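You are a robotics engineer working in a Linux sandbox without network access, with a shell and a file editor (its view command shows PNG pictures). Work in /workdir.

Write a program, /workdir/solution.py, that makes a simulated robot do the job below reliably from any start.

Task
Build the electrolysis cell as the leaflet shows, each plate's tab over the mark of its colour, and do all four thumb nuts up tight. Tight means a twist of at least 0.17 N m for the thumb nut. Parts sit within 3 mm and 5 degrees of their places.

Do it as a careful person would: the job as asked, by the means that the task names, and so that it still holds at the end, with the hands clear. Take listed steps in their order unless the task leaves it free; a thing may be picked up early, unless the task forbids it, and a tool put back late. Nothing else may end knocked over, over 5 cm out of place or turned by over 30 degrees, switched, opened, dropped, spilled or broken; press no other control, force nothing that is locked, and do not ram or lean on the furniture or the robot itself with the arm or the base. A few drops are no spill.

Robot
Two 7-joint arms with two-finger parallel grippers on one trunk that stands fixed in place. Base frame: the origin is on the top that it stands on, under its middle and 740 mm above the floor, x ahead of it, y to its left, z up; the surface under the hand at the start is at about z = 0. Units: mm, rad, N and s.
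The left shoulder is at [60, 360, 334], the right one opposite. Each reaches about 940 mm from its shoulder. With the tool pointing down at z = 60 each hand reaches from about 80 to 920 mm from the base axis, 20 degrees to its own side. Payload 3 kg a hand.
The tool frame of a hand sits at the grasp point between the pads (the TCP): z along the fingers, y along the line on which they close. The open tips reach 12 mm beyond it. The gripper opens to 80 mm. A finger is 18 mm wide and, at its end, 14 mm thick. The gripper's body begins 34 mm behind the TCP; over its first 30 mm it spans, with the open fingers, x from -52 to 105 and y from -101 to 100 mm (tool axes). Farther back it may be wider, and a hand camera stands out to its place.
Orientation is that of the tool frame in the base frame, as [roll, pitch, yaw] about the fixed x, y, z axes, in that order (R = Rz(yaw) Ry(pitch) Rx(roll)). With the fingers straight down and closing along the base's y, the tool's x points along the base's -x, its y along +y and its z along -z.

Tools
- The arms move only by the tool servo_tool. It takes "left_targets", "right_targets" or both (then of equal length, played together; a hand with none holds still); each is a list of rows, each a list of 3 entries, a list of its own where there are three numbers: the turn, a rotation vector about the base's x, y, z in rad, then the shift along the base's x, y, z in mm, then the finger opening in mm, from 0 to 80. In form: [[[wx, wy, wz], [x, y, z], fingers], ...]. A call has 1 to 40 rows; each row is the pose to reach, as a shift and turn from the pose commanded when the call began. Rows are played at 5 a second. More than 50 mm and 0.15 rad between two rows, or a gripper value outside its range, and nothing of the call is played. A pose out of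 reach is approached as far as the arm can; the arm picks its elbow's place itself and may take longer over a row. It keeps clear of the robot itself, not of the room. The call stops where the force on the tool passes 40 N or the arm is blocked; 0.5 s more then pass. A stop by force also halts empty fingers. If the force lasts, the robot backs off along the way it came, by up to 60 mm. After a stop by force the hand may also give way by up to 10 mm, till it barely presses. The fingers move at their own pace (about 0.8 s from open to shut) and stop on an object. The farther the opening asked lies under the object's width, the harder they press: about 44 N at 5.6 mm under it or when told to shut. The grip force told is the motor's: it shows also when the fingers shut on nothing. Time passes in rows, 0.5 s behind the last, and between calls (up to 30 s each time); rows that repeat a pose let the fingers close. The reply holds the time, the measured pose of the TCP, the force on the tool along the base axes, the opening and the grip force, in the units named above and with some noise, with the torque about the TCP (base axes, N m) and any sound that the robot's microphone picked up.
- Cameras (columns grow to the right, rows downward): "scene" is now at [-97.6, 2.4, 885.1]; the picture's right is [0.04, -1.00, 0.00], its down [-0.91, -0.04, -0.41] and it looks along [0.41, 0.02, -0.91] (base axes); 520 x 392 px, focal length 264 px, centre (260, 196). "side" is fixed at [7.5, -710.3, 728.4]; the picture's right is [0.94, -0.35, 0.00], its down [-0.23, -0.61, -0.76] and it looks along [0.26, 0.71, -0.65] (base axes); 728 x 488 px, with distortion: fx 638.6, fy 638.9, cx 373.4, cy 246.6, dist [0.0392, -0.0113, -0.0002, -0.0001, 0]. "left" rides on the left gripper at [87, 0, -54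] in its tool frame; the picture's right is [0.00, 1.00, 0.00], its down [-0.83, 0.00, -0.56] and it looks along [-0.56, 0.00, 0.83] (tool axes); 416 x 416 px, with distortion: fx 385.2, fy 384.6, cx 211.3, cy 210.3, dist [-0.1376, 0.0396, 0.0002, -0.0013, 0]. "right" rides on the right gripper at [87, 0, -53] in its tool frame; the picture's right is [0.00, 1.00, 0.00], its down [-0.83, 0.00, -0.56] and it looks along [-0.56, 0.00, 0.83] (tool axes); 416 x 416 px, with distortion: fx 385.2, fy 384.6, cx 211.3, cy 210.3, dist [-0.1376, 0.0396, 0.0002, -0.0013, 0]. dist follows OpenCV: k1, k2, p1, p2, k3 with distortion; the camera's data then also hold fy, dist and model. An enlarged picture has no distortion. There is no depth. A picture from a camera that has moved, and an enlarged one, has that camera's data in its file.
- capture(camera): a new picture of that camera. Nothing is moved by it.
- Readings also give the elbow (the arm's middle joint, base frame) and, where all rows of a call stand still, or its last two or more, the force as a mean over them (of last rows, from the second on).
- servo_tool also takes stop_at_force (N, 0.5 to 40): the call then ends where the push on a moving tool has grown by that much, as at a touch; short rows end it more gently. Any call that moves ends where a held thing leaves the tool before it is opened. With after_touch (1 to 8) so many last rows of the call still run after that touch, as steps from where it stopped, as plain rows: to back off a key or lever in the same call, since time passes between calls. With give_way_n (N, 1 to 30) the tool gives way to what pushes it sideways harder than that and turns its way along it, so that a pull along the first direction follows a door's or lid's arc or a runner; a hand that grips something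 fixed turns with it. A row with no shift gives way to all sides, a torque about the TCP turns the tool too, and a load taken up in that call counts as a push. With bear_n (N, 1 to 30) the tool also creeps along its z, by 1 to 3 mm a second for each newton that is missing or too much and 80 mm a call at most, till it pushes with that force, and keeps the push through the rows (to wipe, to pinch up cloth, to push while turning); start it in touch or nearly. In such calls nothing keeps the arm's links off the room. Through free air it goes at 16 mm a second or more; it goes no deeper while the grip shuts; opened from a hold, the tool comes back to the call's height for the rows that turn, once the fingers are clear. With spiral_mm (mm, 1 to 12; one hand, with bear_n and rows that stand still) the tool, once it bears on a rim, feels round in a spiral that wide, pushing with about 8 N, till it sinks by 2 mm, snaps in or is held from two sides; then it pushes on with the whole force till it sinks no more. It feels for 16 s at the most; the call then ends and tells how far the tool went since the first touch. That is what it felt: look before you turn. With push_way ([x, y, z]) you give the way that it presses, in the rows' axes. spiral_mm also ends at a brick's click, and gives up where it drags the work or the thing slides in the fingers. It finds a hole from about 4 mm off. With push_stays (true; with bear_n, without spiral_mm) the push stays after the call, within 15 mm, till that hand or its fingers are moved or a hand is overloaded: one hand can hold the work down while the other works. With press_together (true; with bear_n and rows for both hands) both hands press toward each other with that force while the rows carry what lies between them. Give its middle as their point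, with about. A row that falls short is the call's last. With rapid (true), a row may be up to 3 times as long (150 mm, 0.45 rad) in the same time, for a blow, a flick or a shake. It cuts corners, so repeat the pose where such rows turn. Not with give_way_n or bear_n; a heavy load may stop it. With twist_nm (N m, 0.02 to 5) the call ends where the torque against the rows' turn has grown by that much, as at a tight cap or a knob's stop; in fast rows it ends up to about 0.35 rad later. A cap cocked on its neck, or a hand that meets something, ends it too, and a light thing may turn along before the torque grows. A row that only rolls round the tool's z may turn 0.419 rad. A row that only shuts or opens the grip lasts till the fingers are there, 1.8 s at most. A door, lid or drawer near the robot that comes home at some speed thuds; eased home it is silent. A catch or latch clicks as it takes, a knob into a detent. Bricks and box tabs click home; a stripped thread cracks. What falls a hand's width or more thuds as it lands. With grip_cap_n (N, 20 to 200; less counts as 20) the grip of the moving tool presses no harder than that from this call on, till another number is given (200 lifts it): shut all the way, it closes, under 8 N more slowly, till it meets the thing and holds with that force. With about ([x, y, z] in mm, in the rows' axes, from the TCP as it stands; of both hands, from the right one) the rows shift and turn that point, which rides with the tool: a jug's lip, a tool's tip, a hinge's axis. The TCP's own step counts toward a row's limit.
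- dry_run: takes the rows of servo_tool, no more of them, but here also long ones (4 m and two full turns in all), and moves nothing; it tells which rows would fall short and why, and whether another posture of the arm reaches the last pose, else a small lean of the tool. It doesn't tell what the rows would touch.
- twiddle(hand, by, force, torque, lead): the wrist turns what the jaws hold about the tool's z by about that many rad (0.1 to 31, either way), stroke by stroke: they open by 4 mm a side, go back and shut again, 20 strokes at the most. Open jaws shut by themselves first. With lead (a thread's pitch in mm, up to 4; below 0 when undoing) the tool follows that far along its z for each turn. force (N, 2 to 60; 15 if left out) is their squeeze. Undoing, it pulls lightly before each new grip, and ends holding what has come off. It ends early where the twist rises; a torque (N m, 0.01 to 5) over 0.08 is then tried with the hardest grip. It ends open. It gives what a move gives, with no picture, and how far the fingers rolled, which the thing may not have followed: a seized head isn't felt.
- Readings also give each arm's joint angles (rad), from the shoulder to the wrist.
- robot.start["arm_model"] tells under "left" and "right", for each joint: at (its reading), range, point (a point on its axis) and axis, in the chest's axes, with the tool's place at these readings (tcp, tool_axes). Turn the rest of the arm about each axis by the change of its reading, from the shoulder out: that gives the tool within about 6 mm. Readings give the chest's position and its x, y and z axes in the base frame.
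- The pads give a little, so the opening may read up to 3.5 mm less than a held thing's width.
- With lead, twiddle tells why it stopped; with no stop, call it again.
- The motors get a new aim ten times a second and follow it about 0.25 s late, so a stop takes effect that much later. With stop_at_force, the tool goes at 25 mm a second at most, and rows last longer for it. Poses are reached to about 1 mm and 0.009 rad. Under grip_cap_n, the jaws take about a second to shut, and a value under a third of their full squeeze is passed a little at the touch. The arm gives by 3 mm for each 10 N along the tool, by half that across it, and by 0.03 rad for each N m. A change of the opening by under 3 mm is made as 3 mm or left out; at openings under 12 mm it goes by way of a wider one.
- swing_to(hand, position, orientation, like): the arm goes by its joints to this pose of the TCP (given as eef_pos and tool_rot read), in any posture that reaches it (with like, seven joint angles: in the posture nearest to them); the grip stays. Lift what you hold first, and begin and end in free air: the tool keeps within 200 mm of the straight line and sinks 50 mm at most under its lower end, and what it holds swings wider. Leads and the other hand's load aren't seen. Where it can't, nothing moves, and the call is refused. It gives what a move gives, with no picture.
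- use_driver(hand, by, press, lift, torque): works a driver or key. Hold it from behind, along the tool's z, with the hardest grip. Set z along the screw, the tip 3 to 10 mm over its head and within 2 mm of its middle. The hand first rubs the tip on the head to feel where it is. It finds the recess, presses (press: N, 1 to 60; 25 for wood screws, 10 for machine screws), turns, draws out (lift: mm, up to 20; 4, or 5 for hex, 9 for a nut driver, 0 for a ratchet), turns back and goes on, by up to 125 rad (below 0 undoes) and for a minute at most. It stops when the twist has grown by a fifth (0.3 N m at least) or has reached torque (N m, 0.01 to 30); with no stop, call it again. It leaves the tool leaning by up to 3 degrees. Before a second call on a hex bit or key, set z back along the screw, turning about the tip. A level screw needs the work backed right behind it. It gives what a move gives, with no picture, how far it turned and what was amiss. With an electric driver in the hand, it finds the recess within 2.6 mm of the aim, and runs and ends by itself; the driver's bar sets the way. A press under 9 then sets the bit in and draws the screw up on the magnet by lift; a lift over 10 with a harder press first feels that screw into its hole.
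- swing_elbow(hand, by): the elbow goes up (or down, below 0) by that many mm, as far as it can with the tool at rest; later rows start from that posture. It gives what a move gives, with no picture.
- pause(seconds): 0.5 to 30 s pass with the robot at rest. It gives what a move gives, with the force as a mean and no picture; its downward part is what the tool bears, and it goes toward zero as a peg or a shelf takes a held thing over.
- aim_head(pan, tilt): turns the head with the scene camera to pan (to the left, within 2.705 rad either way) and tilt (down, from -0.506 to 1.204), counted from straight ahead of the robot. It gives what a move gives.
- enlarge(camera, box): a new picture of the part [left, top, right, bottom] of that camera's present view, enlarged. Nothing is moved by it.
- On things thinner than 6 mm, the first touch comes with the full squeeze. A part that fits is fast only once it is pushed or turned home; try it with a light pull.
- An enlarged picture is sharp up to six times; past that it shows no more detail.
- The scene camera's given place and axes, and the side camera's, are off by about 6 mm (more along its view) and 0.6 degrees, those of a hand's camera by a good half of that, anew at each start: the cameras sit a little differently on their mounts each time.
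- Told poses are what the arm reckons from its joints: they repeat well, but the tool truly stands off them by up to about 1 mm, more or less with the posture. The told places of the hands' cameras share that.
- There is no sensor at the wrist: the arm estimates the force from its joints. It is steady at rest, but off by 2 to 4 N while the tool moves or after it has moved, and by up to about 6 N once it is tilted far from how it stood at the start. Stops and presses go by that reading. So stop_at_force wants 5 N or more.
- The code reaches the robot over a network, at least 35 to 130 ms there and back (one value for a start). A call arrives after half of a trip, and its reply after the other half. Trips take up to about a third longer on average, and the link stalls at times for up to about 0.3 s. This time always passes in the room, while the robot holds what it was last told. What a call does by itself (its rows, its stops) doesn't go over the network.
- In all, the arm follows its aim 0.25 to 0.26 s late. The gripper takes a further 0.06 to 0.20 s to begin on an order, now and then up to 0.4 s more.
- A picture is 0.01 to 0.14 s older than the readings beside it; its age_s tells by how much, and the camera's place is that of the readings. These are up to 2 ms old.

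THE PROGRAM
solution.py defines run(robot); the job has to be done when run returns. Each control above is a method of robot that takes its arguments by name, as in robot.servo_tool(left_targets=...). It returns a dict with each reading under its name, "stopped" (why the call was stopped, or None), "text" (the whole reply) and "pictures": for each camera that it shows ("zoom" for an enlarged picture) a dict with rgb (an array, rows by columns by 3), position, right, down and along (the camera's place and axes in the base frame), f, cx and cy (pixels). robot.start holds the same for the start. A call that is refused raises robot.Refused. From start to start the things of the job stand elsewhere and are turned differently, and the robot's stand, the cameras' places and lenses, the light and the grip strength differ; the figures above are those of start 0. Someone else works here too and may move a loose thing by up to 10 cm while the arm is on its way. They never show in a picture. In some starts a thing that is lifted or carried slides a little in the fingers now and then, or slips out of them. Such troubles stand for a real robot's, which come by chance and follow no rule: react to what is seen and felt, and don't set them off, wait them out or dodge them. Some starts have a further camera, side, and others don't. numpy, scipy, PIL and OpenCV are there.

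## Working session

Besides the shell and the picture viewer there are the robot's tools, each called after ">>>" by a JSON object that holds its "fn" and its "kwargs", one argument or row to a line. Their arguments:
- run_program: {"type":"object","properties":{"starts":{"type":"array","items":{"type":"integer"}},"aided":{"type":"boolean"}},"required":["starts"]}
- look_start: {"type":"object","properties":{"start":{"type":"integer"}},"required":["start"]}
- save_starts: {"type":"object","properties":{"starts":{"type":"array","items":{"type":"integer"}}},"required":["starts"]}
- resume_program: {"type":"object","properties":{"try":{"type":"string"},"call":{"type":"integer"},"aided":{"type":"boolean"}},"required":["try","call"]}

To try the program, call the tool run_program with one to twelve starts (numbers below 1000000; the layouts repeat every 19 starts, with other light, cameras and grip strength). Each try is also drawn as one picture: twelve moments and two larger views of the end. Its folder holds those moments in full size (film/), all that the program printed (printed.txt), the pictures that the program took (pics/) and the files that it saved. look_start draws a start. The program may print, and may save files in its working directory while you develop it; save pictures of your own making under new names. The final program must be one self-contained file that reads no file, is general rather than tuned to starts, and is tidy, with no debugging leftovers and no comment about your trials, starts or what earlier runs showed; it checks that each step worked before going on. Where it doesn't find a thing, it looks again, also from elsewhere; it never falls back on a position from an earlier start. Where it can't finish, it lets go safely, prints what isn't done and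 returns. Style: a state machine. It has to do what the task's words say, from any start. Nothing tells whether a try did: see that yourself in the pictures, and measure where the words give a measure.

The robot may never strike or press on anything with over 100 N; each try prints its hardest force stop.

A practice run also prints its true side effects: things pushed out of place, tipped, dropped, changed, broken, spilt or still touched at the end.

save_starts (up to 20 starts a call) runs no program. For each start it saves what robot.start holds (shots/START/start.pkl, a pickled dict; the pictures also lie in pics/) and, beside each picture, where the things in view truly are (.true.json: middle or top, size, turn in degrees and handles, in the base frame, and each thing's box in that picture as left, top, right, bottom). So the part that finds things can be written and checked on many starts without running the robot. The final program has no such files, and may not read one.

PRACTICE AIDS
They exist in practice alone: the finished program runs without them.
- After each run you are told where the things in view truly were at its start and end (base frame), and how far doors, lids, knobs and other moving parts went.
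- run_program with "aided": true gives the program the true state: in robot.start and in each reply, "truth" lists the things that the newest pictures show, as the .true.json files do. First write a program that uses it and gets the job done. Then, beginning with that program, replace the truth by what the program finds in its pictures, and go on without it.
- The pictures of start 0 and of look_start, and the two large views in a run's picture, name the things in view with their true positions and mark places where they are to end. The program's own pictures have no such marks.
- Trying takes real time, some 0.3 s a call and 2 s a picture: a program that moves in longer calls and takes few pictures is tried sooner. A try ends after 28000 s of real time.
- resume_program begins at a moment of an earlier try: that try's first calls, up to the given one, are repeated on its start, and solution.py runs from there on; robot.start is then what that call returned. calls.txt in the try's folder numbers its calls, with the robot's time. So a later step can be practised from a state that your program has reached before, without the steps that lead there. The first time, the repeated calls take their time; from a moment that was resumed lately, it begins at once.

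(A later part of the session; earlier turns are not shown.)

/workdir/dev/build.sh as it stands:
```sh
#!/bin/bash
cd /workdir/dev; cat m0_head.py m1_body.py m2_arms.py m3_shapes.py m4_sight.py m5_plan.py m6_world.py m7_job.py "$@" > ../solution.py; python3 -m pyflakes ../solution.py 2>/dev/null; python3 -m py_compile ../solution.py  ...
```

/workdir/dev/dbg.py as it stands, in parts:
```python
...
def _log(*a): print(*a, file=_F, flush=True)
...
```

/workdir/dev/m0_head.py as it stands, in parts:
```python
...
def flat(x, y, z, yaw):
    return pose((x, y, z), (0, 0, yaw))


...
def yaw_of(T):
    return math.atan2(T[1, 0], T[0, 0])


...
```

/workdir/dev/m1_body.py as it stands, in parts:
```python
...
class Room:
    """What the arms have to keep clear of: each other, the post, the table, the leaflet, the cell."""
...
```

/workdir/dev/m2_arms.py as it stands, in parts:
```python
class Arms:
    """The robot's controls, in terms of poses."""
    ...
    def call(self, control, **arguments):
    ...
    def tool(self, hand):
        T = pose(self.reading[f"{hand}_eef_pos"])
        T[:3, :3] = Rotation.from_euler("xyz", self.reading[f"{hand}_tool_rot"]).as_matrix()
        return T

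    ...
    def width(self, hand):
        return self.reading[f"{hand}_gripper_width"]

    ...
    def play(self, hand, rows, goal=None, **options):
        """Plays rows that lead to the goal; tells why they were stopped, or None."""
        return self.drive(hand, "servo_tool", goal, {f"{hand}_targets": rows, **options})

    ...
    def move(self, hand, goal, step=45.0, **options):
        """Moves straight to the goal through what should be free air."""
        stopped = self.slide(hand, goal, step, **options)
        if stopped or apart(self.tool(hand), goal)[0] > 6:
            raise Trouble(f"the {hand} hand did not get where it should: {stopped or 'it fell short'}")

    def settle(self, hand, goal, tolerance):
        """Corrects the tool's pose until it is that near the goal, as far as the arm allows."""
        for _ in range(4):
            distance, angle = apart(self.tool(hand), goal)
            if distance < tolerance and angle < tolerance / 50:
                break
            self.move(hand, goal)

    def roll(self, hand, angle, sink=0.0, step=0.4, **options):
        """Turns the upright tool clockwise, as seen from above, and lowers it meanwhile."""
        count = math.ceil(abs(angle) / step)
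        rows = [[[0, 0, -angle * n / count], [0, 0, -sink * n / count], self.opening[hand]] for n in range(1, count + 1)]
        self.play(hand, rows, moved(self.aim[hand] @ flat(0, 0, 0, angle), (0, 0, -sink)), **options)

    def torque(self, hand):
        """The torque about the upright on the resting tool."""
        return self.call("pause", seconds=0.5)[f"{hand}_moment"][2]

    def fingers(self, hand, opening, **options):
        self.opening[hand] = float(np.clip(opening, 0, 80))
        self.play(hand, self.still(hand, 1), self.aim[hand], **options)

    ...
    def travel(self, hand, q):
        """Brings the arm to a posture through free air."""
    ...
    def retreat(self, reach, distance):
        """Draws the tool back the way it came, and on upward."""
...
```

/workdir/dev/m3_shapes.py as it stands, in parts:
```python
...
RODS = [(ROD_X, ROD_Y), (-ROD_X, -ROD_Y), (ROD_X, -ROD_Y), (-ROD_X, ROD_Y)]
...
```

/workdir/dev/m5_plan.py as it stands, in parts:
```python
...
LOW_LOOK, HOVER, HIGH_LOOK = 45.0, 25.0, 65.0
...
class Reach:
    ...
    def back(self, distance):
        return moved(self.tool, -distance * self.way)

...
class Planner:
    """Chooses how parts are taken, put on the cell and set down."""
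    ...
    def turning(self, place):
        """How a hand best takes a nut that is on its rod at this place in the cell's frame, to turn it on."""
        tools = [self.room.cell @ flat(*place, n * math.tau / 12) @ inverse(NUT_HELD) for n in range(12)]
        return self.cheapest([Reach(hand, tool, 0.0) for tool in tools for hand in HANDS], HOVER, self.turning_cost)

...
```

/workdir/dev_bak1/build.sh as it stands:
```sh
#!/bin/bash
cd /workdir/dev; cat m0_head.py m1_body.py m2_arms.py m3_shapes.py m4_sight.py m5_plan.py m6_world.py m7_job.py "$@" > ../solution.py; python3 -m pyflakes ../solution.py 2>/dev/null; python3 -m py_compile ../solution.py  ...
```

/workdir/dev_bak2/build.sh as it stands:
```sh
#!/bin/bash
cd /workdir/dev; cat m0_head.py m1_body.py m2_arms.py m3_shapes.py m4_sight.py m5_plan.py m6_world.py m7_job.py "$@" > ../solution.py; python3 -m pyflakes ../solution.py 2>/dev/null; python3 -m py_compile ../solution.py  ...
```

View /workdir/v/a.png

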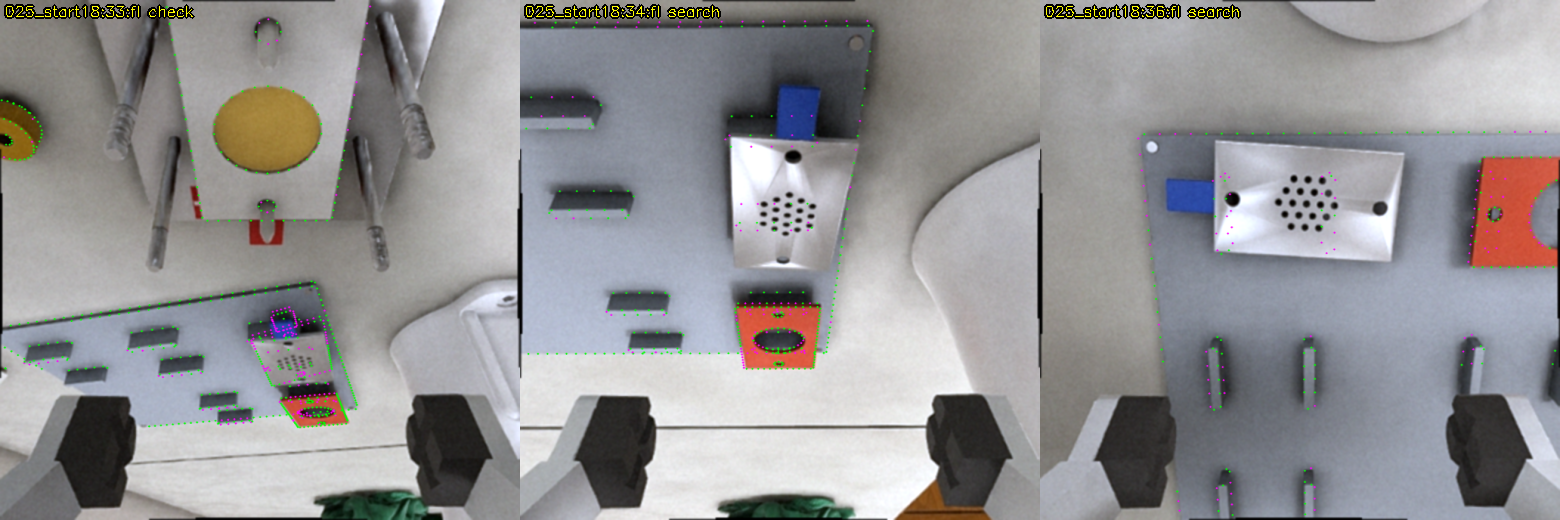

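```bash
cd /workdir; grep -n ' 1361.7 s' runs/025_start4/calls.txt; cat > dev/x3.py <<'E'
def run(robot):
    room=Room(); A=Arms(robot,room); _J['truth']=[]; _J['state']='x'; h='right'
    room.leaflet=flat(535,36,0,0); room.cell=flat(300.7,121.3,0,math.radians(138)); P=Planner(room,A.joints); A.opening[h]=33.
    def tr(p):
        A.call('capture',camera=h)
        t=min([t for t in _J['truth'] if t['name']=='thumb nut'],key=lambda t:math.dist(t['centre'][:2],p[:2]))
        return t['yaw']
    def pair():
        w=A.width(h); m=A.torque(h); A.fingers(h,30); return round(m-A.torque(h),2),w
    def goto(k):
        R=P.turning(np.r_[RODS[k],79.0]); assert R.hand==h
        A.travel(h,R.high); A.move(h,R.back(25)); A.move(h,R.tool,step=5); A.settle(h,R.tool,.4); return R
    try:
        R=goto(0); p=R.tool[:3,3]; _log('T',tr(p)); a=0
        for k in range(16):
            A.fingers(h,0,grip_cap_n=200); w0=A.width(h); A.roll(h,.23,step=.115); a+=.23
            _log('A',round(a,2),w0,pair(),tr(p))
        A.roll(h,-a); A.settle(h,R.tool,.4); a=0
        for k in range(14):
            A.fingers(h,0,grip_cap_n=200); w0=A.width(h); A.roll(h,.06,step=.03); a+=.06
            _log('B',round(a,2),w0,pair())
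        _log('T',tr(p)); A.retreat(R,HOVER)
        for nut,thr,st in ((1,.15,.1),(2,.2,.05),(3,.25,.1)):
            R=goto(nut); p=R.tool[:3,3]; _log('T',tr(p)); a=0
            for k in range(11):
                A.fingers(h,0,grip_cap_n=200); w0=A.width(h); y0=yaw_of(A.tool(h))
                n=int(.9/st); rows=[[[0,0,-st*i],[0,0,0],0] for i in range(1,n+1)]
                s=A.play(h,rows,None,twist_nm=thr); d=(y0-yaw_of(A.tool(h))+.2)%math.tau-.2; a+=d
                _log('C',thr,'turned %.2f'%d,bool(s),w0,pair(),tr(p))
                if a>2.6: A.roll(h,-a); A.settle(h,R.tool,.4); a=0
            A.retreat(R,HOVER)
    except Exception: _log(traceback.format_exc())
E
dev/build.sh dbg.py x3.py
```

```text
1006:1006 1361.7 s servo_tool
2340 ../solution.py
```

>>> {"fn": "resume_program", "kwargs": {
  "try": "025_start4",
  "call": 1006,
  "aided": true
}}

```text
start 4: the program ran to its end; ended at 1767 s after 405 calls; force stops 0; side effects: none; picture: runs/026_start4/film.png
truly, at the start (base frame, mm): cell base middle [301.0, 121.0, 40.0], turned 138.0 degrees; cell gasket middle [293.0, 455.0, 16.0], turned -87.0 degrees; anode plate middle [370.0, 308.0, 20.0], turned -94.0 degrees; membrane frame middle [441.0, 456.0, 6.0], turned -90.0 degrees; cathode plate middle [286.0, 302.0, 19.0], turned -92.0 degrees; cell gasket middle [451.0, 294.0, 20.0], turned -90.0 degrees; top cell block middle [469.0, 141.0, 9.0], turned -78.0 degrees; clamp bar middle [434.0, -140.0, 15.0], turned -91.0 degrees; clamp bar middle [412.0, -185.0, 18.0], turned -88.0 degrees; thumb nut middle [182.0, -226.0, 8.0], turned 40.0 degrees; thumb nut middle [122.0, -71.0, 8.0], turned 172.0 degrees; thumb nut middle [236.0, -3.0, 8.0], turned 1.0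 degrees; thumb nut middle [422.0, -75.0, 12.0], turned 29.0 degrees; leaflet middle [632.0, 36.0, 133.0], turned -90.0 degrees
truly, at the end (base frame, mm): cell base middle [301.0, 121.0, 40.0], turned 138.0 degrees; cell gasket middle [301.0, 121.0, 31.0], turned -42.0 degrees; anode plate middle [310.0, 113.0, 34.0], turned 138.0 degrees; membrane frame middle [301.0, 121.0, 37.0], turned -42.0 degrees; cathode plate middle [292.0, 129.0, 41.0], turned 138.0 degrees; cell gasket middle [301.0, 120.0, 44.0], turned -42.0 degrees; top cell block middle [301.0, 121.0, 54.0], turned -42.0 degrees; clamp bar middle [282.0, 138.0, 67.0], turned -42.0 degrees; clamp bar middle [320.0, 103.0, 67.0], turned -42.0 degrees; thumb nut middle [293.0, 74.0, 79.0], turned 3.0 degrees; thumb nut middle [308.0, 168.0, 79.0], turned 82.0 degrees; thumb nut middle [347.0, 133.0, 79.0], turned 49.0 degrees; thumb nut middle [255.0, 109.0, 79.0], turned -18.0 degrees; leaflet middle [632.0, 36.0, 133.0], turned -90.0 degrees
```

```bash
cd /workdir; grep -v '^  #' runs/026_start4/log.txt | tr -d '(),' | paste -sd'|' | cut -c1-4000; grep -m2 'twist_nm' runs/026_start4/log.txt | cut -c1-260
```

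```text
T 127.0|A 0.23 23.1 0.02 23.1 114.0|A 0.46 23.1 0.03 23.1 101.0|A 0.69 23.1 0.05 23.1 88.0|A 0.92 23.1 0.12 23.1 75.0|A 1.15 23.1 0.15 23.1 65.0|A 1.38 23.1 -0.05 22.4 65.0|A 1.61 22.4 0.05 21.4 61.0|A 1.84 21.4 0.15 21.4 48.0|A 2.07 21.4 0.13 21.4 35.0|A 2.3 21.4 0.15 21.4 22.0|A 2.53 21.4 0.14 21.4 9.0|A 2.76 21.4 0.21 21.4 -3.0|A 2.99 21.4 0.21 21.4 -15.0|A 3.22 21.4 0.08 22.8 -16.0|A 3.45 22.8 0.03 22.8 -16.0|A 3.68 22.8 -0.07 21.8 -16.0|B 0.06 22.4 0.1 22.8|B 0.12 22.8 0.1 23.1|B 0.18 22.8 0.09 23.1|B 0.24 23.1 0.23 23.1|B 0.3 23.1 0.15 23.1|B 0.36 22.8 0.12 22.8|B 0.42 22.8 0.0 22.4|B 0.48 22.4 -0.13 22.1|B 0.54 22.1 -0.09 21.8|B 0.6 21.8 -0.01 21.8|B 0.66 21.8 0.19 21.8|B 0.72 21.8 0.13 22.1|B 0.78 22.1 0.24 22.4|B 0.84 22.4 0.12 22.4|T -18.0|T 97.0|C 0.15 turned 0.05 True 23.1 0.01 23.1 95.0|C 0.15 turned 0.32 True 23.1 -0.04 23.1 76.0|C 0.15 turned 0.03 True 23.1 -0.01 23.1 74.0|C 0.15 turned 0.03 True 23.1 -0.03 22.8 68.0|C 0.15 turned 0.02 True 22.8 0.07 22.4 62.0|C 0.15 turned 0.01 True 22.4 0.05 22.1 58.0|C 0.15 turned 0.02 True 22.1 0.08 21.8 54.0|C 0.15 turned 0.01 True 21.8 0.04 21.8 51.0|C 0.15 turned 0.01 True 21.8 -0.08 21.8 50.0|C 0.15 turned 0.01 True 21.8 0.05 21.8 49.0|C 0.15 turned 0.01 True 21.8 0.08 21.8 49.0|T 84.0|C 0.2 turned 0.00 True 22.1 0.12 22.1 84.0|C 0.2 turned 0.02 True 22.1 0.11 22.1 84.0|C 0.2 turned 0.00 True 22.1 0.13 22.1 84.0|C 0.2 turned 0.01 True 22.1 0.08 22.1 83.0|C 0.2 turned 0.01 True 22.1 0.05 22.1 83.0|C 0.2 turned 0.01 True 22.1 0.15 22.1 83.0|C 0.2 turned 0.01 True 22.1 0.04 22.1 83.0|C 0.2 turned 0.01 True 22.1 0.1 22.1 83.0|C 0.2 turned 0.00 True 22.1 0.13 22.1 82.0|C 0.2 turned 0.01 True 22.1 0.14 22.1 82.0|C 0.2 turned -0.00 True 22.1 0.15 22.1 82.0|T 84.0|C 0.25 turned 0.90 False 22.1 0.13 21.8 30.0|C 0.25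 turned 0.08 True 21.8 -0.01 21.8 23.0|C 0.25 turned 0.17 True 21.8 -0.05 21.8 13.0|C 0.25 turned 0.02 True 21.8 -0.08 21.8 12.0|C 0.25 turned 0.02 True 21.8 -0.05 21.8 11.0|C 0.25 turned 0.03 True 21.8 -0.05 21.8 10.0|C 0.25 turned 0.01 True 21.8 0.01 21.8 9.0|C 0.25 turned 0.02 True 21.8 -0.09 21.8 8.0|C 0.25 turned 0.03 True 21.8 -0.02 21.8 7.0|C 0.25 turned 0.03 True 21.8 -0.01 21.8 6.0|C 0.25 turned 0.05 True 21.8 -0.08 21.8 3.0
  #187 1554.1 servo r {'twist_nm': 0.15} [346.5 133.2  86.1] y-15 t0 w 23.1 g 29.0 F [0.5, -0.6, -0.9] Mz 0.17 stopped in row 2 (right hand): the torque grew by the amount asked; th 
  #193 1561.1 servo r {'twist_nm': 0.15} [346.5 133.3  86.1] y-34 t0 w 23.1 g 28.6 F [-0.2, 1.5, 1.3] Mz 0.06 stopped in row 4 (right hand): the torque grew by the amount asked; th 
```

```bash
cd /workdir/dev; python3 an8.py 025_start13 025_start15 | sed 's/\[[^]]*\]//g; s/ z79//g' | cut -c1-150; cd ..; for s in 0 4 13 15 17; do echo -n "$s: "; n=$(grep -n '^TIGHTEN' runs/025_start$s/log.txt | head -1 | cut -d: -f1); tail -n +$n runs/025_start$s/log.txt | grep -o 'w 2[0-9].[0-9] g [2-5][0-9]' | awk '{print $2}' | sort | uniq -c | awk '{printf "%s:%s ",$2,$1}'; echo; done; sed -n '1305,1313p;1534,1541p' runs/025_start13/log.txt | cut -c1-170
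```

```text
025_start13
 n0 r cmd4.6 got4.59 z80 cell0  | n1 r cmd4.6 got4.61 z80 cell0  | n2 r cmd4.6 got4.63 z80 cell0  | n3 r cmd4.6 got4.54 z80 cell-1 
 n0 r cmd4.6 got4.50 cell0  | n1 r cmd4.6 got4.17 cell0  | n2 r cmd4.6 got4.03 cell0  | n3 r cmd4.6 got3.75 cell0 
 n0 r cmd4.6 got0.02 cell-1  | n1 r cmd4.6 got-0.02 cell-2  | n2 r cmd4.6 got0.05 cell-1  | n3 r cmd4.6 got0.00 cell-1 
 n0 r cmd4.6 got0.02 cell-2  | n1 r cmd4.6 got0.00 cell-1  | n2 r cmd4.6 got0.02 cell-1  | n3 r cmd4.6 got0.02 cell-1 
 n0 l cmd6.4 got0.02 cell-2  | n1 l cmd4.6 got0.00 cell-1  | n2 l cmd4.6 got0.03 cell-2  | n3 l cmd4.6 got0.00 cell0 
 n0 l cmd4.6 got0.02 cell-1  | n1 l cmd2.8 got0.00 cell-1  | n2 l cmd4.6 got0.03 cell-1  | n3 l cmd4.6 got0.00 cell-1 
 n0 l cmd4.6 got0.02 cell-2  | n1 l cmd1.0 got-0.02 cell-1  | n2 l cmd4.6 got0.09 cell-1  | n3 l cmd4.6 got-0.02 cell-2 
 n0 l cmd6.4 got0.02 cell-2  | n1 l cmd4.6 got0.02 cell-1  | n2 l cmd4.6 got0.00 cell-1  | n3 l cmd4.6 got0.00 cell-1 
 n0 l cmd4.6 got0.00 cell-2  | n1 l cmd6.4 got0.02 cell-1  | n2 l cmd4.6 got0.00 cell-1  |025_start15
 n0 l cmd4.6 got4.45 z80 cell0  | n1 l cmd4.6 got4.43 z80 cell0  | n2 l cmd4.6 got4.45 z80 cell0  | n3 l cmd4.6 got4.76 z80 cell0 
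 n0 l cmd4.6 got4.69 cell-1  | n1 l cmd4.6 got4.73 cell1  | n2 l cmd4.6 got4.54 cell-1  | n3 l cmd4.6 got4.49 cell0 
 n0 l cmd4.6 got0.02 cell0  | n1 l cmd4.6 got0.02 cell0  | n2 l cmd4.6 got0.03 cell-1  | n3 l cmd4.6 got0.02 cell0 
 n0 l cmd4.6 got-0.02 cell-1  | n1 l cmd4.6 got0.00 cell0  | n2 l cmd4.6 got0.02 cell0  | n3 l cmd4.6 got0.00 cell-1 
 n0 l cmd4.6 got0.00 cell0  | n1 l cmd4.6 got0.02 cell0  | n2 l cmd4.6 got-0.02 cell-1  | n3 l cmd4.6 got0.00 cell0 
 n0 l cmd4.6 got0.02 cell0  | n1 l cmd4.6 got-0.02 cell-1  | n2 l cmd4.6 got0.02 cell0  | n3 l cmd4.6 got0.00 cell0 
 n0 l cmd4.6 got-0.02 cell-1  | n1 l cmd4.6 got0.02 cell0  | n2 l cmd4.6 got0.03 cell0  | n3 l cmd4.6 got0.00 cell0 
 n0 l cmd4.6 got-0.02 cell-1  | n1 l cmd4.6 got0.00 cell0  | n2 l cmd4.6 got0.02 cell0  | n3 l cmd4.6 got0.00 cell0 
 n0 l cmd4.6 got0.00 cell0  | n1 l cmd4.6 got-0.02 cell-1  | n2 l cmd4.6 got0.03 cell0  |
0: 21.4:27 21.8:1 21.9:10 22.1:14 22.2:4 22.3:20 22.5:2 22.6:20 22.8:37 22.9:21 
4: 21.8:52 22.1:7 22.4:14 22.8:49 23.1:32 
13: 21.4:15 21.8:25 22.1:16 22.4:27 22.8:36 23.1:29 
15: 21.3:14 21.6:26 21.9:6 22.2:7 22.5:25 22.8:66 
17: 21.3:19 21.6:23 21.8:8 22.1:31 22.4:9 22.7:34 23.0:18 
  #1050 1451.8 servo r  [214.5 -80.7  85.6] y-59 t0 w 32.6 g 0.1 F [-0.4, 0.1, 0.2] Mz 0.05  
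  #1052 1454.3 servo r  [214.8 -80.7  85.7] y-1 t0 w 32.6 g 0.0 F [1.1, 0.4, -0.8] Mz 0.05  
   STROKE nut 0 a1.0 twist -0.10 h-0.82
  #1053 1455.5 servo r {'grip_cap_n': 200} [214.9 -81.4  86.5] y-2 t0 w 22.8 g 31.2 F [1.6, -0.4, -0.5] Mz 0.01  
  #1054 1457.5 servo r  [214.8 -80.9  86.5] y-121 t0 w 21.4 g 31.0 F [2.6, 0.1, -1.8] Mz 0.19 stopped in row 7 (right hand): the force on the tool passed its limit  
  #1056 1460.1 servo r  [214.9 -80.9  86.5] y-122 t0 w 33.3 g 0.0 F [0.8, 0.6, -1.8] Mz -0.11  
  #1058 1463.8 servo r  [215.  -80.8  86.4] y85 t0 w 33.3 g 0.1 F [1.5, -0.1, -0.7] Mz 0.06  
   STROKE nut 0 a3.6 twist 0.12 h-1.00
  #1059 1465.0 servo r  [214.9 -80.8 111. ] y84 t0 w 33.3 g 0.1 F [1.1, 1.2, -1.1] Mz 0.06  
  #1279 1738.6 servo l {'stop_at_force': 8.0} [183.1   9.5  85.6] y138 t0 w 33.0 g 0.1 F [0.7, 0.6, -0.9] Mz -0.1  
  #1280 1739.4 servo l  [182.3   9.   85.6] y138 t0 w 33.0 g 0.1 F [1.2, 0.5, -0.9] Mz -0.14  
  #1281 1740.5 servo l {'grip_cap_n': 200} [182.7   9.1  85.6] y138 t0 w 22.1 g 30.9 F [1.0, -0.6, -1.0] Mz -0.24  
  #1282 1741.9 servo l  [182.2   9.2  85.5] y93 t0 w 22.1 g 31.0 F [2.1, -0.1, -1.2] Mz -0.33 stopped in row 3 (left hand): the force on the tool passed its limit a 
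  #1284 1744.0 servo l  [182.2   9.2  85.5] y94 t0 w 33.0 g 0.1 F [2.2, 0.1, -1.1] Mz -0.19  
  #1286 1746.4 servo l  [182.4   9.3  85.5] y151 t0 w 33.0 g 0.1 F [1.8, -0.9, -0.3] Mz -0.21  
   STROKE nut 1 a1.0 twist -0.11 h-1.00
  #1287 1747.5 servo l  [182.5   9.3  85.4] y138 t0 w 33.0 g 0.1 F [2.2, -0.1, -2.5] Mz -0.15  
```

```bash
cd /workdir; ls; ls dev; wc -l dev/m*.py; cat dev/build.sh; cat dev/m7_job.py
```

```text
__pycache__
dev
dev_bak1
dev_bak2
pics
runs
shots
solution.py
start0
v
an3.py
an4.py
an5.py
an6.py
an7.py
an8.py
build.sh
dbg.py
e1.py
e10.py
e11.py
e2.py
e3.py
e4.py
e5.py
e6.py
e7.py
e8.py
e9.py
kin0.py
lib.py
load.py
m0_head.py
m1_body.py
m2_arms.py
m3_shapes.py
m4_sight.py
m5_plan.py
m6_world.py
m7_job.py
mont.py
mounts.pkl
par3.pkl
sm.py
sv.py
t1.py
t10.py
t11.py
t12.py
t13.py
t14.py
t15.py
t16.py
t17.py
t18.py
t2.py
t3.pkl
t3.py
t4.py
t5.py
t6.pkl
t6.py
t7.py
t8.py
t9.py
v0.py
x1.py
x2.py
x3.py
xlib.py
    87 dev/m0_head.py
   273 dev/m1_body.py
   145 dev/m2_arms.py
   302 dev/m3_shapes.py
   288 dev/m4_sight.py
   337 dev/m5_plan.py
   260 dev/m6_world.py
   532 dev/m7_job.py
    14 dev/mont.py
  2238 total
#!/bin/bash
cd /workdir/dev; cat m0_head.py m1_body.py m2_arms.py m3_shapes.py m4_sight.py m5_plan.py m6_world.py m7_job.py "$@" > ../solution.py; python3 -m pyflakes ../solution.py 2>/dev/null; python3 -m py_compile ../solution.py && wc -l ../solution.py


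# ---------------------------------------------------------------- the job

TOUCH, BUMP, PUSH = 5.0, 8.0, 12.0      # forces that end a move
NUT_WIDTH, NUT_OPENING = 24.0, 33.0
NUT_TRAVEL = 5.5        # from where a nut rests on its thread to its seat; a turn takes it 1 mm down
NUT_LOOSE = 0.8         # how far above its seat a nut is run down before any is tightened
LIGHT_GRIP, HARD_GRIP = 20, 200
SNUG, TIGHT = 0.08, 0.23    # twists on a nut; the second has a margin over what is asked
TURNS_AT_TIGHTENING = 36
TROUBLES_PER_STEP = 14


class State(Enum):
    CLEAR_VIEW = auto()
    FIND_CELL = auto()
    CALIBRATE = auto()
    SURVEY = auto()
    SEARCH = auto()
    CHOOSE = auto()
    APPROACH = auto()
    DRAG = auto()
    GRIP = auto()
    CARRY = auto()
    SET_DOWN = auto()
    ALIGN = auto()
    INSERT = auto()
    THREAD = auto()
    REVISIT = auto()
    CHECK = auto()
    RUN_DOWN = auto()
    TIGHTEN = auto()
    RECOVER = auto()
    GIVE_UP = auto()
    FINISH = auto()
    DONE = auto()


class Job:
    """The state machine: each state is the method of its name, which returns the next state."""

    def __init__(self, robot):
        self.room = Room()
        self.arms = Arms(robot, self.room)
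        self.eyes, self.world = Eyes(self.arms), World(self.room)
        self.planner = Planner(self.room, self.arms.joints)
        self.todo, self.skipped = assembly(), []
        self.uncalibrated = list(HANDS)
        self.pans = itertools.cycle((0.0, 0.25, -0.25))
        self.overview = None
        self.cell_lost = True
        self.troubles = 0
        self.part = None        # the part that is being worked on
        self.reach = None       # the plan that a hand is following
        self.held = None        # the part's pose in that hand, while it is held
        self.placed = False     # whether the part was left on the cell and is yet to be checked
        self.nuts = []          # the nuts that are on, in the crosswise order of their rods
        self.tightenings = 0
        self.tight_nuts = 0     # how many nuts in a row were tight at the first try

    @property
    def step(self):
        return self.todo[0]

    @property
    def hand(self):
        return self.reach.hand

    def run(self):
        state = State.CLEAR_VIEW
        while state is not State.DONE and self.troubles < TROUBLES_PER_STEP + 4:
            try:
                state = getattr(self, state.name.lower())()
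            except Trouble as trouble:
                print(f"{state.name}: {trouble}")
                self.troubles += 1
                self.cell_lost |= isinstance(trouble, CellLost)
                state = State.RECOVER
        undone = [f"a {step.shape.name} is not on" for step in self.skipped + self.todo]
        if self.tight_nuts < len(RODS):
            undone.append("not all thumb nuts are tight")
        print("Not done: " + "; ".join(undone) if undone else "The cell is built and its four nuts are tight.")

    def onward(self):
        """The state that takes the job up from where it stands."""
        if self.troubles >= TROUBLES_PER_STEP:
            return State.GIVE_UP
        if self.cell_lost:
            return State.FIND_CELL
        if self.uncalibrated:
            return State.CALIBRATE
        if self.holding():
            return State.CARRY
        if self.placed:
            return State.REVISIT
        if self.todo:
            return State.CHOOSE
        if any(self.height_of(nut) > NUT_LOOSE + 0.1 for nut in self.nuts):
            return State.RUN_DOWN
        unfinished = self.tight_nuts < len(self.nuts) and self.tightenings < TURNS_AT_TIGHTENING
        return State.TIGHTEN if unfinished else State.FINISH

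    # -- finding things

    def clear_view(self):
        """Draws both hands back and up from where they start."""
        for hand in HANDS:
            self.arms.slide(hand, moved(self.arms.tool(hand), (-100, 0, 120)))
        return self.onward()

    def find_cell(self):
        self.overview = self.eyes.overview(next(self.pans))
        self.world.find_cell(self.overview)
        self.cell_lost = False
        return self.onward()

    def calibrate(self):
        """Fits each hand camera's mount, and the head camera's, to the cell's base."""
        hand, rough = self.uncalibrated[0], self.room.cell
        views = []
        for q in self.planner.circuit(hand, CALIBRATION_VIEWS):
            self.arms.engage(hand, q)
            views.append(self.eyes.look(hand))
        T, _ = locate(CELL, views, rough, 24, 0.12)
        for reach in (8, 3):
            T, score = fit(CELL, flat(*T[:2, 3], 0, yaw_of(T)), views, LEVEL, reach, calibrate=True)
        if score < 0.5:
            views[0].camera.mount = np.eye(4)
            raise CellLost(f"the {hand} camera does not show the cell where the head's camera did")
        self.room.cell = flat(*T[:2, 3], 0, yaw_of(T))
        shift = (self.room.cell - rough)[:3, 3]
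        if np.linalg.norm(shift) < 25:
            self.overview.camera.mount = inverse(self.overview.told) @ moved(self.overview.pose, shift)
            self.world.leaflet.pose = self.room.leaflet = moved(self.room.leaflet, shift)
        self.uncalibrated.pop(0)
        if not self.uncalibrated:
            self.world.survey(self.overview)
        return self.onward()

    def survey(self):
        """Looks over the table from the head; should that not do, the hands will search all of it."""
        self.troubles += 2
        self.world.survey(self.eyes.overview(next(self.pans)))
        if not any(part.shape is self.step.shape for part in self.world.known()):
            places = sorted(table_places(10, 170), key=lambda place: math.dist(place, self.room.cell[:3, 3]))
            self.world.unknown(self.step.shape)[0].leads = places
        return self.onward()

    def look_out(self, point, distance):
        """Brings a hand to where its camera shows the point, from another side than before."""
        self.reach = self.planner.lookout(point, distance)
        if self.reach:
            self.arms.engage(self.hand, self.reach.high)
        return self.reach is not None

    def search(self):
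        """Looks with a hand's camera at the next place where the missing part may lie."""
        point = self.part.leads.pop(0)
        if self.look_out(point, 240):
            self.world.hunt(self.part, self.eyes.look(self.hand), point)
        return self.onward()

    def sight_part(self):
        if not self.world.sight_around(self.part, self.eyes.look(self.hand)):
            self.world.forget(self.part)
            raise Trouble(f"the {self.part.shape.name} is not where it was")

    # -- taking a part

    def plan_taking(self, part, like=None):
        """A grip on the part or, if there is none that works, a way to drag it to where there is."""
        situation = (self.step, part.pose, self.world.boxes(part), self.world.cell_clutter(), like)
        grip = self.planner.picking(*situation)
        if grip and (part.missed_grips < 2 or self.world.on_cell(part.pose)):
            return grip
        return self.planner.dragging(*situation) or grip

    def choose(self):
        """Picks the part for the next step; a part that has gone missing is searched for first."""
        self.part = next((part for part in self.world.unknown(self.step.shape) if part.leads), None)
        if self.part:
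            return State.SEARCH
        plans = [(self.plan_taking(part), part) for part in self.world.known() if part.shape is self.step.shape]
        if not plans:
            return State.SURVEY
        self.reach, self.part = min(plans, key=lambda plan: plan[0].cost if plan[0] else math.inf)
        if self.reach is None:
            self.world.forget(self.part)
            raise Trouble(f"there is no way to take the {self.part.shape.name} as it seems to lie")
        return State.APPROACH

    def approach(self):
        """Looks from above and again from close by, until the plan holds."""
        for _ in range(5):
            self.arms.engage(self.hand, self.reach.high)
            self.sight_part()
            earlier, self.reach = self.reach, self.plan_taking(self.part, self.reach)
            if self.reach is None:
                return State.CHOOSE
            if not self.reach.alike(earlier):
                continue
            self.arms.fingers(self.hand, self.reach.opening)
            self.arms.move(self.hand, self.reach.back(LOW_LOOK), step=25, stop_at_force=PUSH)
            self.sight_part()
            earlier, self.reach = self.reach, self.plan_taking(self.part, self.reach)
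            if self.reach and self.reach.alike(earlier):
                return State.GRIP if self.reach.shift is None else State.DRAG
            self.arms.retreat(earlier, 5)
            if self.reach is None:
                return State.CHOOSE
        raise Trouble(f"no plan for taking the {self.part.shape.name} holds")

    def lower_fingers(self):
        """Brings the fingers to where the plan wants them; a floor or a top under them is felt for."""
        arms, hand, plan = self.arms, self.hand, self.reach
        if abs(arms.opening[hand] - plan.opening) > 2:
            arms.fingers(hand, plan.opening)
        arms.move(hand, plan.back(LOW_LOOK - 10))
        arms.move(hand, plan.back(16), step=10, stop_at_force=BUMP)
        arms.settle(hand, plan.back(16), 0.6)
        feeling = plan.on_floor or plan.shift is not None
        if arms.slide(hand, plan.back(-3 if feeling else 0), step=2 if feeling else 4, stop_at_force=TOUCH):
            if (plan.tool - arms.tool(hand))[:3, 3] @ plan.way > (1.8 if plan.on_floor else 4):
                raise Trouble(f"the fingers met something on their way to the {self.part.shape.name}")
            if plan.shift is None:
                arms.move(hand, moved(arms.tool(hand), -TIP_GAP * plan.way))

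    def drag(self):
        """Presses on a part with shut fingers and drags it."""
        arms, hand, part = self.arms, self.hand, self.part
        self.troubles += 1
        self.lower_fingers()
        start = arms.aim[hand]
        arms.slide(hand, moved(start, self.reach.shift), step=3, bear_n=TOUCH)
        part.pose, part.missed_grips = moved(part.pose, (arms.tool(hand) - start)[:3, 3]), 0
        arms.move(hand, moved(arms.tool(hand), (0, 0, LOW_LOOK)), step=12)
        arms.rise(hand)
        self.sight_part()
        return self.onward()

    def grip(self):
        arms, hand, part = self.arms, self.hand, self.part
        part.missed_grips += 1
        self.lower_fingers()
        arms.fingers(hand, 0, grip_cap_n=part.shape.squeeze)
        self.held = inverse(arms.tool(hand)) @ part.pose
        self.check_width()
        if self.fast_on_cell():
            self.troubles += 1
            return self.leave_on_cell()
        arms.move(hand, moved(arms.aim[hand], -15 * self.reach.way), step=5)
        arms.retreat(self.reach, LOW_LOOK - 15)
        self.check_width()
        part.missed_grips = 0
        return State.CARRY

    def holding(self):
        return self.held is not None and -7 < self.arms.width(self.hand) - self.reach.width < 5

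    def check_width(self):
        if not self.holding():
            raise Trouble(f"the fingers do not hold the {self.part.shape.name}")

    def held_pose(self):
        return self.arms.tool(self.hand) @ self.held

    def let_go(self, T):
        self.part.pose, self.held, self.room.load = T, None, np.zeros((0, 3))
        self.arms.fingers(self.hand, self.reach.width + RELEASE)

    # -- putting it on

    def sight_held(self, view):
        """Measures the part's pose in the fingers; tells whether the view shows it there."""
        self.check_width()
        shape, tool = off_the_table(self.part.shape), self.arms.tool(self.hand)
        closing = abs(self.held[1, :3])
        slack = (*(3 - 2 * closing), *((0.02, 0.02, 0.01) if shape is NUT else 0.04 + 0.06 * closing))
        starts = [tool @ pose((x, 0, z)) @ self.held for x in (-6, -3, 0, 3, 6) for z in (-3, 0, 3)]
        T, score = best_fit(shape, starts, [view], slack, 2.5)
        if score < 0.3:
            T, score = max((T, score), locate(shape, [view], self.held_pose(), 24, 0.2), key=lambda found: found[1])
        if score >= 0.25:
            self.held = inverse(tool) @ T
        self.room.load = corners_of(shape.bulk(self.held))
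        return score >= 0.25

    def plan_placing(self, like=None):
        return self.planner.placing(self.step, self.hand, self.held, self.reach.width, self.world.cell_clutter(), like)

    def carry(self):
        self.sight_held(self.eyes.look(self.hand))
        placing = self.plan_placing()
        if placing is None:
            return State.SET_DOWN
        self.reach = placing
        self.arms.engage(self.hand, placing.high)
        return State.ALIGN

    def lay_down(self):
        arms, hand = self.arms, self.hand
        arms.rise(hand)
        self.reach, lying = self.planner.setting_down(self.step, hand, self.held, self.reach.width,
                                                      self.world.boxes(self.part), self.world.cell_clutter())
        arms.engage(hand, self.reach.high)
        arms.move(hand, self.reach.back(LOW_LOOK), step=25)
        arms.slide(hand, self.reach.back(12), step=10, stop_at_force=BUMP)
        arms.slide(hand, self.reach.back(-3), step=3, stop_at_force=TOUCH)
        self.let_go(lying)
        arms.retreat(self.reach, LOW_LOOK)

    def set_down(self):
        """Lays the part on a free spot, to take it anew."""
        self.troubles += 1
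        self.lay_down()
        self.sight_part()
        return self.onward()

    def height_over_seat(self):
        return self.held_pose()[2, 3] - self.step.seats[0][2, 3]

    def over_guides(self, gap):
        """The tool's pose with the part that far above the tops of its pins or rods."""
        lowest = corners_of(self.part.shape.bulk(self.reach.tool @ self.held))[:, 2].min()
        return self.reach.back(self.step.guide_top + gap - lowest)

    def nearest_seat(self, T):
        return min(self.step.seats, key=lambda seat: apart(self.room.cell @ seat, T)[1])

    def over_seat(self, T, tolerance):
        return math.dist(T[:2, 3], (self.room.cell @ self.step.seats[0])[:2, 3]) < tolerance

    def align(self):
        """Sees the part and the cell in one picture, and brings the one over the other."""
        arms, hand = self.arms, self.hand
        for _ in range(6):
            view = self.eyes.look(hand)
            seen = self.sight_held(view)
            self.world.sight_cell(view, self.part.shape.bulk(self.held_pose()))
            earlier, placing = self.reach, self.plan_placing(self.reach)
            if placing is None or not placing.alike(earlier):
                arms.retreat(earlier, 5)
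                self.troubles += 1
                return self.onward()
            self.reach = placing
            hover = self.over_guides(7 if seen else 20)
            distance, angle = apart(arms.tool(hand), hover)
            if distance < 2.5 and angle < 0.03:
                return State.SET_DOWN if not seen else State.THREAD if self.part.shape is NUT else State.INSERT
            if distance > 30:
                arms.slide(hand, moved(hover, (0, 0, 25)), step=25)
            arms.move(hand, hover, step=10, stop_at_force=BUMP)
        raise Trouble(f"the {self.part.shape.name} does not line up with the cell")

    def fast_on_cell(self):
        """Whether the held part is on its pins or rods and withstands a light pull."""
        T = self.held_pose()
        if not self.over_seat(T, 8) or T[2, 3] > self.step.guide_top + self.part.shape.half[2] + 6:
            return False
        pulled = moved(self.arms.aim[self.hand], (0, 0, 8))
        return self.arms.slide(self.hand, pulled, step=0.7, stop_at_force=PUSH - 1) is not None

    def finish_step(self, T):
        """Counts the part as built in, at the pose T in the cell's frame."""
        self.world.loose.remove(self.part)
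        self.world.built.append(Thing(self.todo.pop(0).shape, T))
        self.nuts = [thing for thing in self.world.built if thing.shape is NUT]
        self.part, self.placed, self.troubles, self.planner.failed = None, False, 0, []

    def leave_on_cell(self, turned=0.0):
        """Lets go of the part. A nut is only left once its thread holds it; other parts are looked at next."""
        seat = self.nearest_seat(self.held_pose())
        self.placed = True
        self.let_go(self.room.cell @ seat)
        if self.part.shape is NUT:
            self.finish_step(moved(seat, (0, 0, NUT_TRAVEL - turned / math.tau)))
        self.arms.retreat(self.reach, HOVER)
        return State.CHECK if self.placed else self.onward()

    def insert(self):
        arms, hand, step = self.arms, self.hand, self.step
        arms.settle(hand, self.over_guides(3), 0.35)
        to_the_seat = (self.reach.tool @ self.held)[2, 3] - step.seats[0][2, 3] < 1
        arms.slide(hand, self.reach.back(-1.5 if to_the_seat else 0), step=3, stop_at_force=PUSH)
        if self.height_over_seat() > step.highest + 1:
            arms.play(hand, arms.still(hand, 2), bear_n=PUSH, spiral_mm=4, push_way=[0, 0, -1])
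        if self.height_over_seat() > step.highest + 1:
            raise Trouble(f"the {step.shape.name} does not go on")
        return self.leave_on_cell()

    def stroke_length(self):
        return float(np.clip(self.room.roll_range(self.hand, self.arms.joints(self.hand))[1], 1.0, STROKE))

    def thread(self):
        """Lowers the nut on to its rod, gives it a first turn and tries whether the thread has taken it."""
        arms, hand = self.arms, self.hand
        arms.settle(hand, self.over_guides(2), 0.3)
        arms.slide(hand, self.reach.back(NUT_TRAVEL - 2), step=1.5, stop_at_force=TOUCH)
        if self.height_over_seat() > NUT_TRAVEL + 1.5:
            arms.play(hand, arms.still(hand, 2), bear_n=BUMP, spiral_mm=3, push_way=[0, 0, -1])
        angle, axis = self.stroke_length(), (self.held_pose() - arms.tool(hand))[:3, 3]
        arms.roll(hand, angle, step=0.14, bear_n=TOUCH, about=axis.tolist())
        if not self.fast_on_cell():
            raise Trouble("the thread has not taken the thumb nut")
        return self.leave_on_cell(angle)

    def revisit(self):
        if not self.look_out((self.room.cell @ self.step.seats[0])[:3, 3], 170):
            raise Trouble("no hand can look at the cell")
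        return State.CHECK

    def check(self):
        """Sees whether the part lies on its seat; if it is not there or hangs higher, it is taken anew."""
        view, part = self.eyes.look(self.hand), self.part
        seat = self.nearest_seat(part.pose)
        self.world.sight_cell(view, part.shape.bulk(part.pose))
        T, self.placed = self.world.sight_on_guides(part.shape, seat, view), False
        if T is None:
            self.world.forget(part)
            raise Trouble(f"the {part.shape.name} is not on the cell")
        part.pose = T
        if part.shape is NUT or T[2, 3] > seat[2, 3] + 2.5 or tilt_of(T) > 0.085:
            raise Trouble(f"the {part.shape.name} does not lie on its seat")
        self.finish_step(seat)
        return self.onward()

    # -- turning the nuts

    @staticmethod
    def height_of(nut):
        return nut.place[2] - NUT_SEAT

    def around(self, nut):
        """The tool's pose with the fingers around a nut that is on its rod."""
        return flat(*carry(self.room.cell, nut.place), yaw_of(self.reach.tool)) @ inverse(NUT_HELD)

    def reach_nut(self, nut):
        arms = self.arms
        self.reach = self.planner.turning(nut.place)
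        if self.reach is None:
            raise Trouble("no hand can turn the thumb nut")
        arms.engage(self.hand, self.reach.high)
        if abs(arms.opening[self.hand] - NUT_OPENING) > 2:
            arms.fingers(self.hand, NUT_OPENING)
        arms.move(self.hand, self.reach.back(HOVER + 10), step=25)
        self.world.sight_cell(self.eyes.look(self.hand))
        arms.settle(self.hand, moved(self.around(nut), (0, 0, HOVER - 5)), 1.0)
        arms.move(self.hand, self.around(nut), step=5, stop_at_force=BUMP)

    def stroke(self, nut, angle, squeeze):
        """Turns the nut on by a stroke of the wrist; tells the twist that letting go then takes off the tool."""
        arms, hand = self.arms, self.hand
        arms.settle(hand, self.around(nut), 0.4)
        arms.fingers(hand, 0, grip_cap_n=squeeze)
        if abs(arms.width(hand) - NUT_WIDTH) > 4:
            raise Trouble("the fingers do not find the thumb nut on its rod")
        arms.roll(hand, angle, sink=angle / math.tau)
        nut.pose[2, 3] = max(NUT_SEAT - 1, nut.pose[2, 3] - angle / math.tau)
        loaded = arms.torque(hand)
        arms.fingers(hand, NUT_OPENING)
        twist = loaded - arms.torque(hand)
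        arms.roll(hand, -angle)
        return twist

    def run_down(self):
        """Turns the highest nut down until it is just short of its bar."""
        nut = max(self.nuts, key=self.height_of)
        self.reach_nut(nut)
        longest = self.stroke_length()
        while self.height_of(nut) > NUT_LOOSE + 0.1:
            self.stroke(nut, min(longest, math.tau * (self.height_of(nut) - NUT_LOOSE)), LIGHT_GRIP)
        self.arms.retreat(self.reach, HOVER)
        return self.onward()

    def tighten(self):
        """Tightens the nuts crosswise and by degrees, going round until each is tight at the first try."""
        nut = self.nuts[self.tightenings % len(self.nuts)]
        self.reach_nut(nut)
        longest, turned = self.stroke_length(), 1.0
        twist = self.stroke(nut, turned, HARD_GRIP)
        self.tight_nuts = self.tight_nuts + 1 if twist >= TIGHT else 0
        self.tightenings, self.troubles = self.tightenings + 1, 0
        while twist < TIGHT and turned < 4.5:
            angle = min(longest, STROKE if twist < SNUG else STROKE / 2)
            twist, turned = self.stroke(nut, angle, HARD_GRIP), turned + angle
        self.arms.retreat(self.reach, HOVER)
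        return self.onward()

    # -- when something goes wrong

    def recover(self):
        """Accounts for a part that has left the fingers or is fast on the cell, and lifts the hands clear."""
        arms = self.arms
        if self.reach:
            self.planner.failed.append(self.reach)
        if self.holding():
            if self.fast_on_cell():
                return self.leave_on_cell()
        elif self.held is not None:
            self.let_go(self.held_pose())
            self.placed = self.over_seat(self.part.pose, 15)
            if not self.placed:
                self.world.forget(self.part)
        for hand in HANDS:
            if arms.squeezing(hand) and not self.holding():
                arms.fingers(hand, arms.width(hand) + RELEASE)
            arms.rise(hand)
        return self.onward()

    def give_up(self):
        """Puts down what is held and leaves the step undone, and with it those that build on it."""
        if self.holding():
            try:
                self.lay_down()
            except Trouble:
                tool = self.arms.tool(self.hand)
                self.arms.slide(self.hand, moved(tool, tool[2, 3] * DOWNWARD), step=10, stop_at_force=TOUCH)
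                self.let_go(None)
        if not self.todo or self.step.shape is not NUT:
            return State.FINISH
        self.skipped.append(self.todo.pop(0))
        self.held, self.placed, self.troubles = None, False, 0
        return State.RECOVER

    def finish(self):
        self.arms.park()
        return State.DONE


def run(robot):
    Job(robot).run()
```

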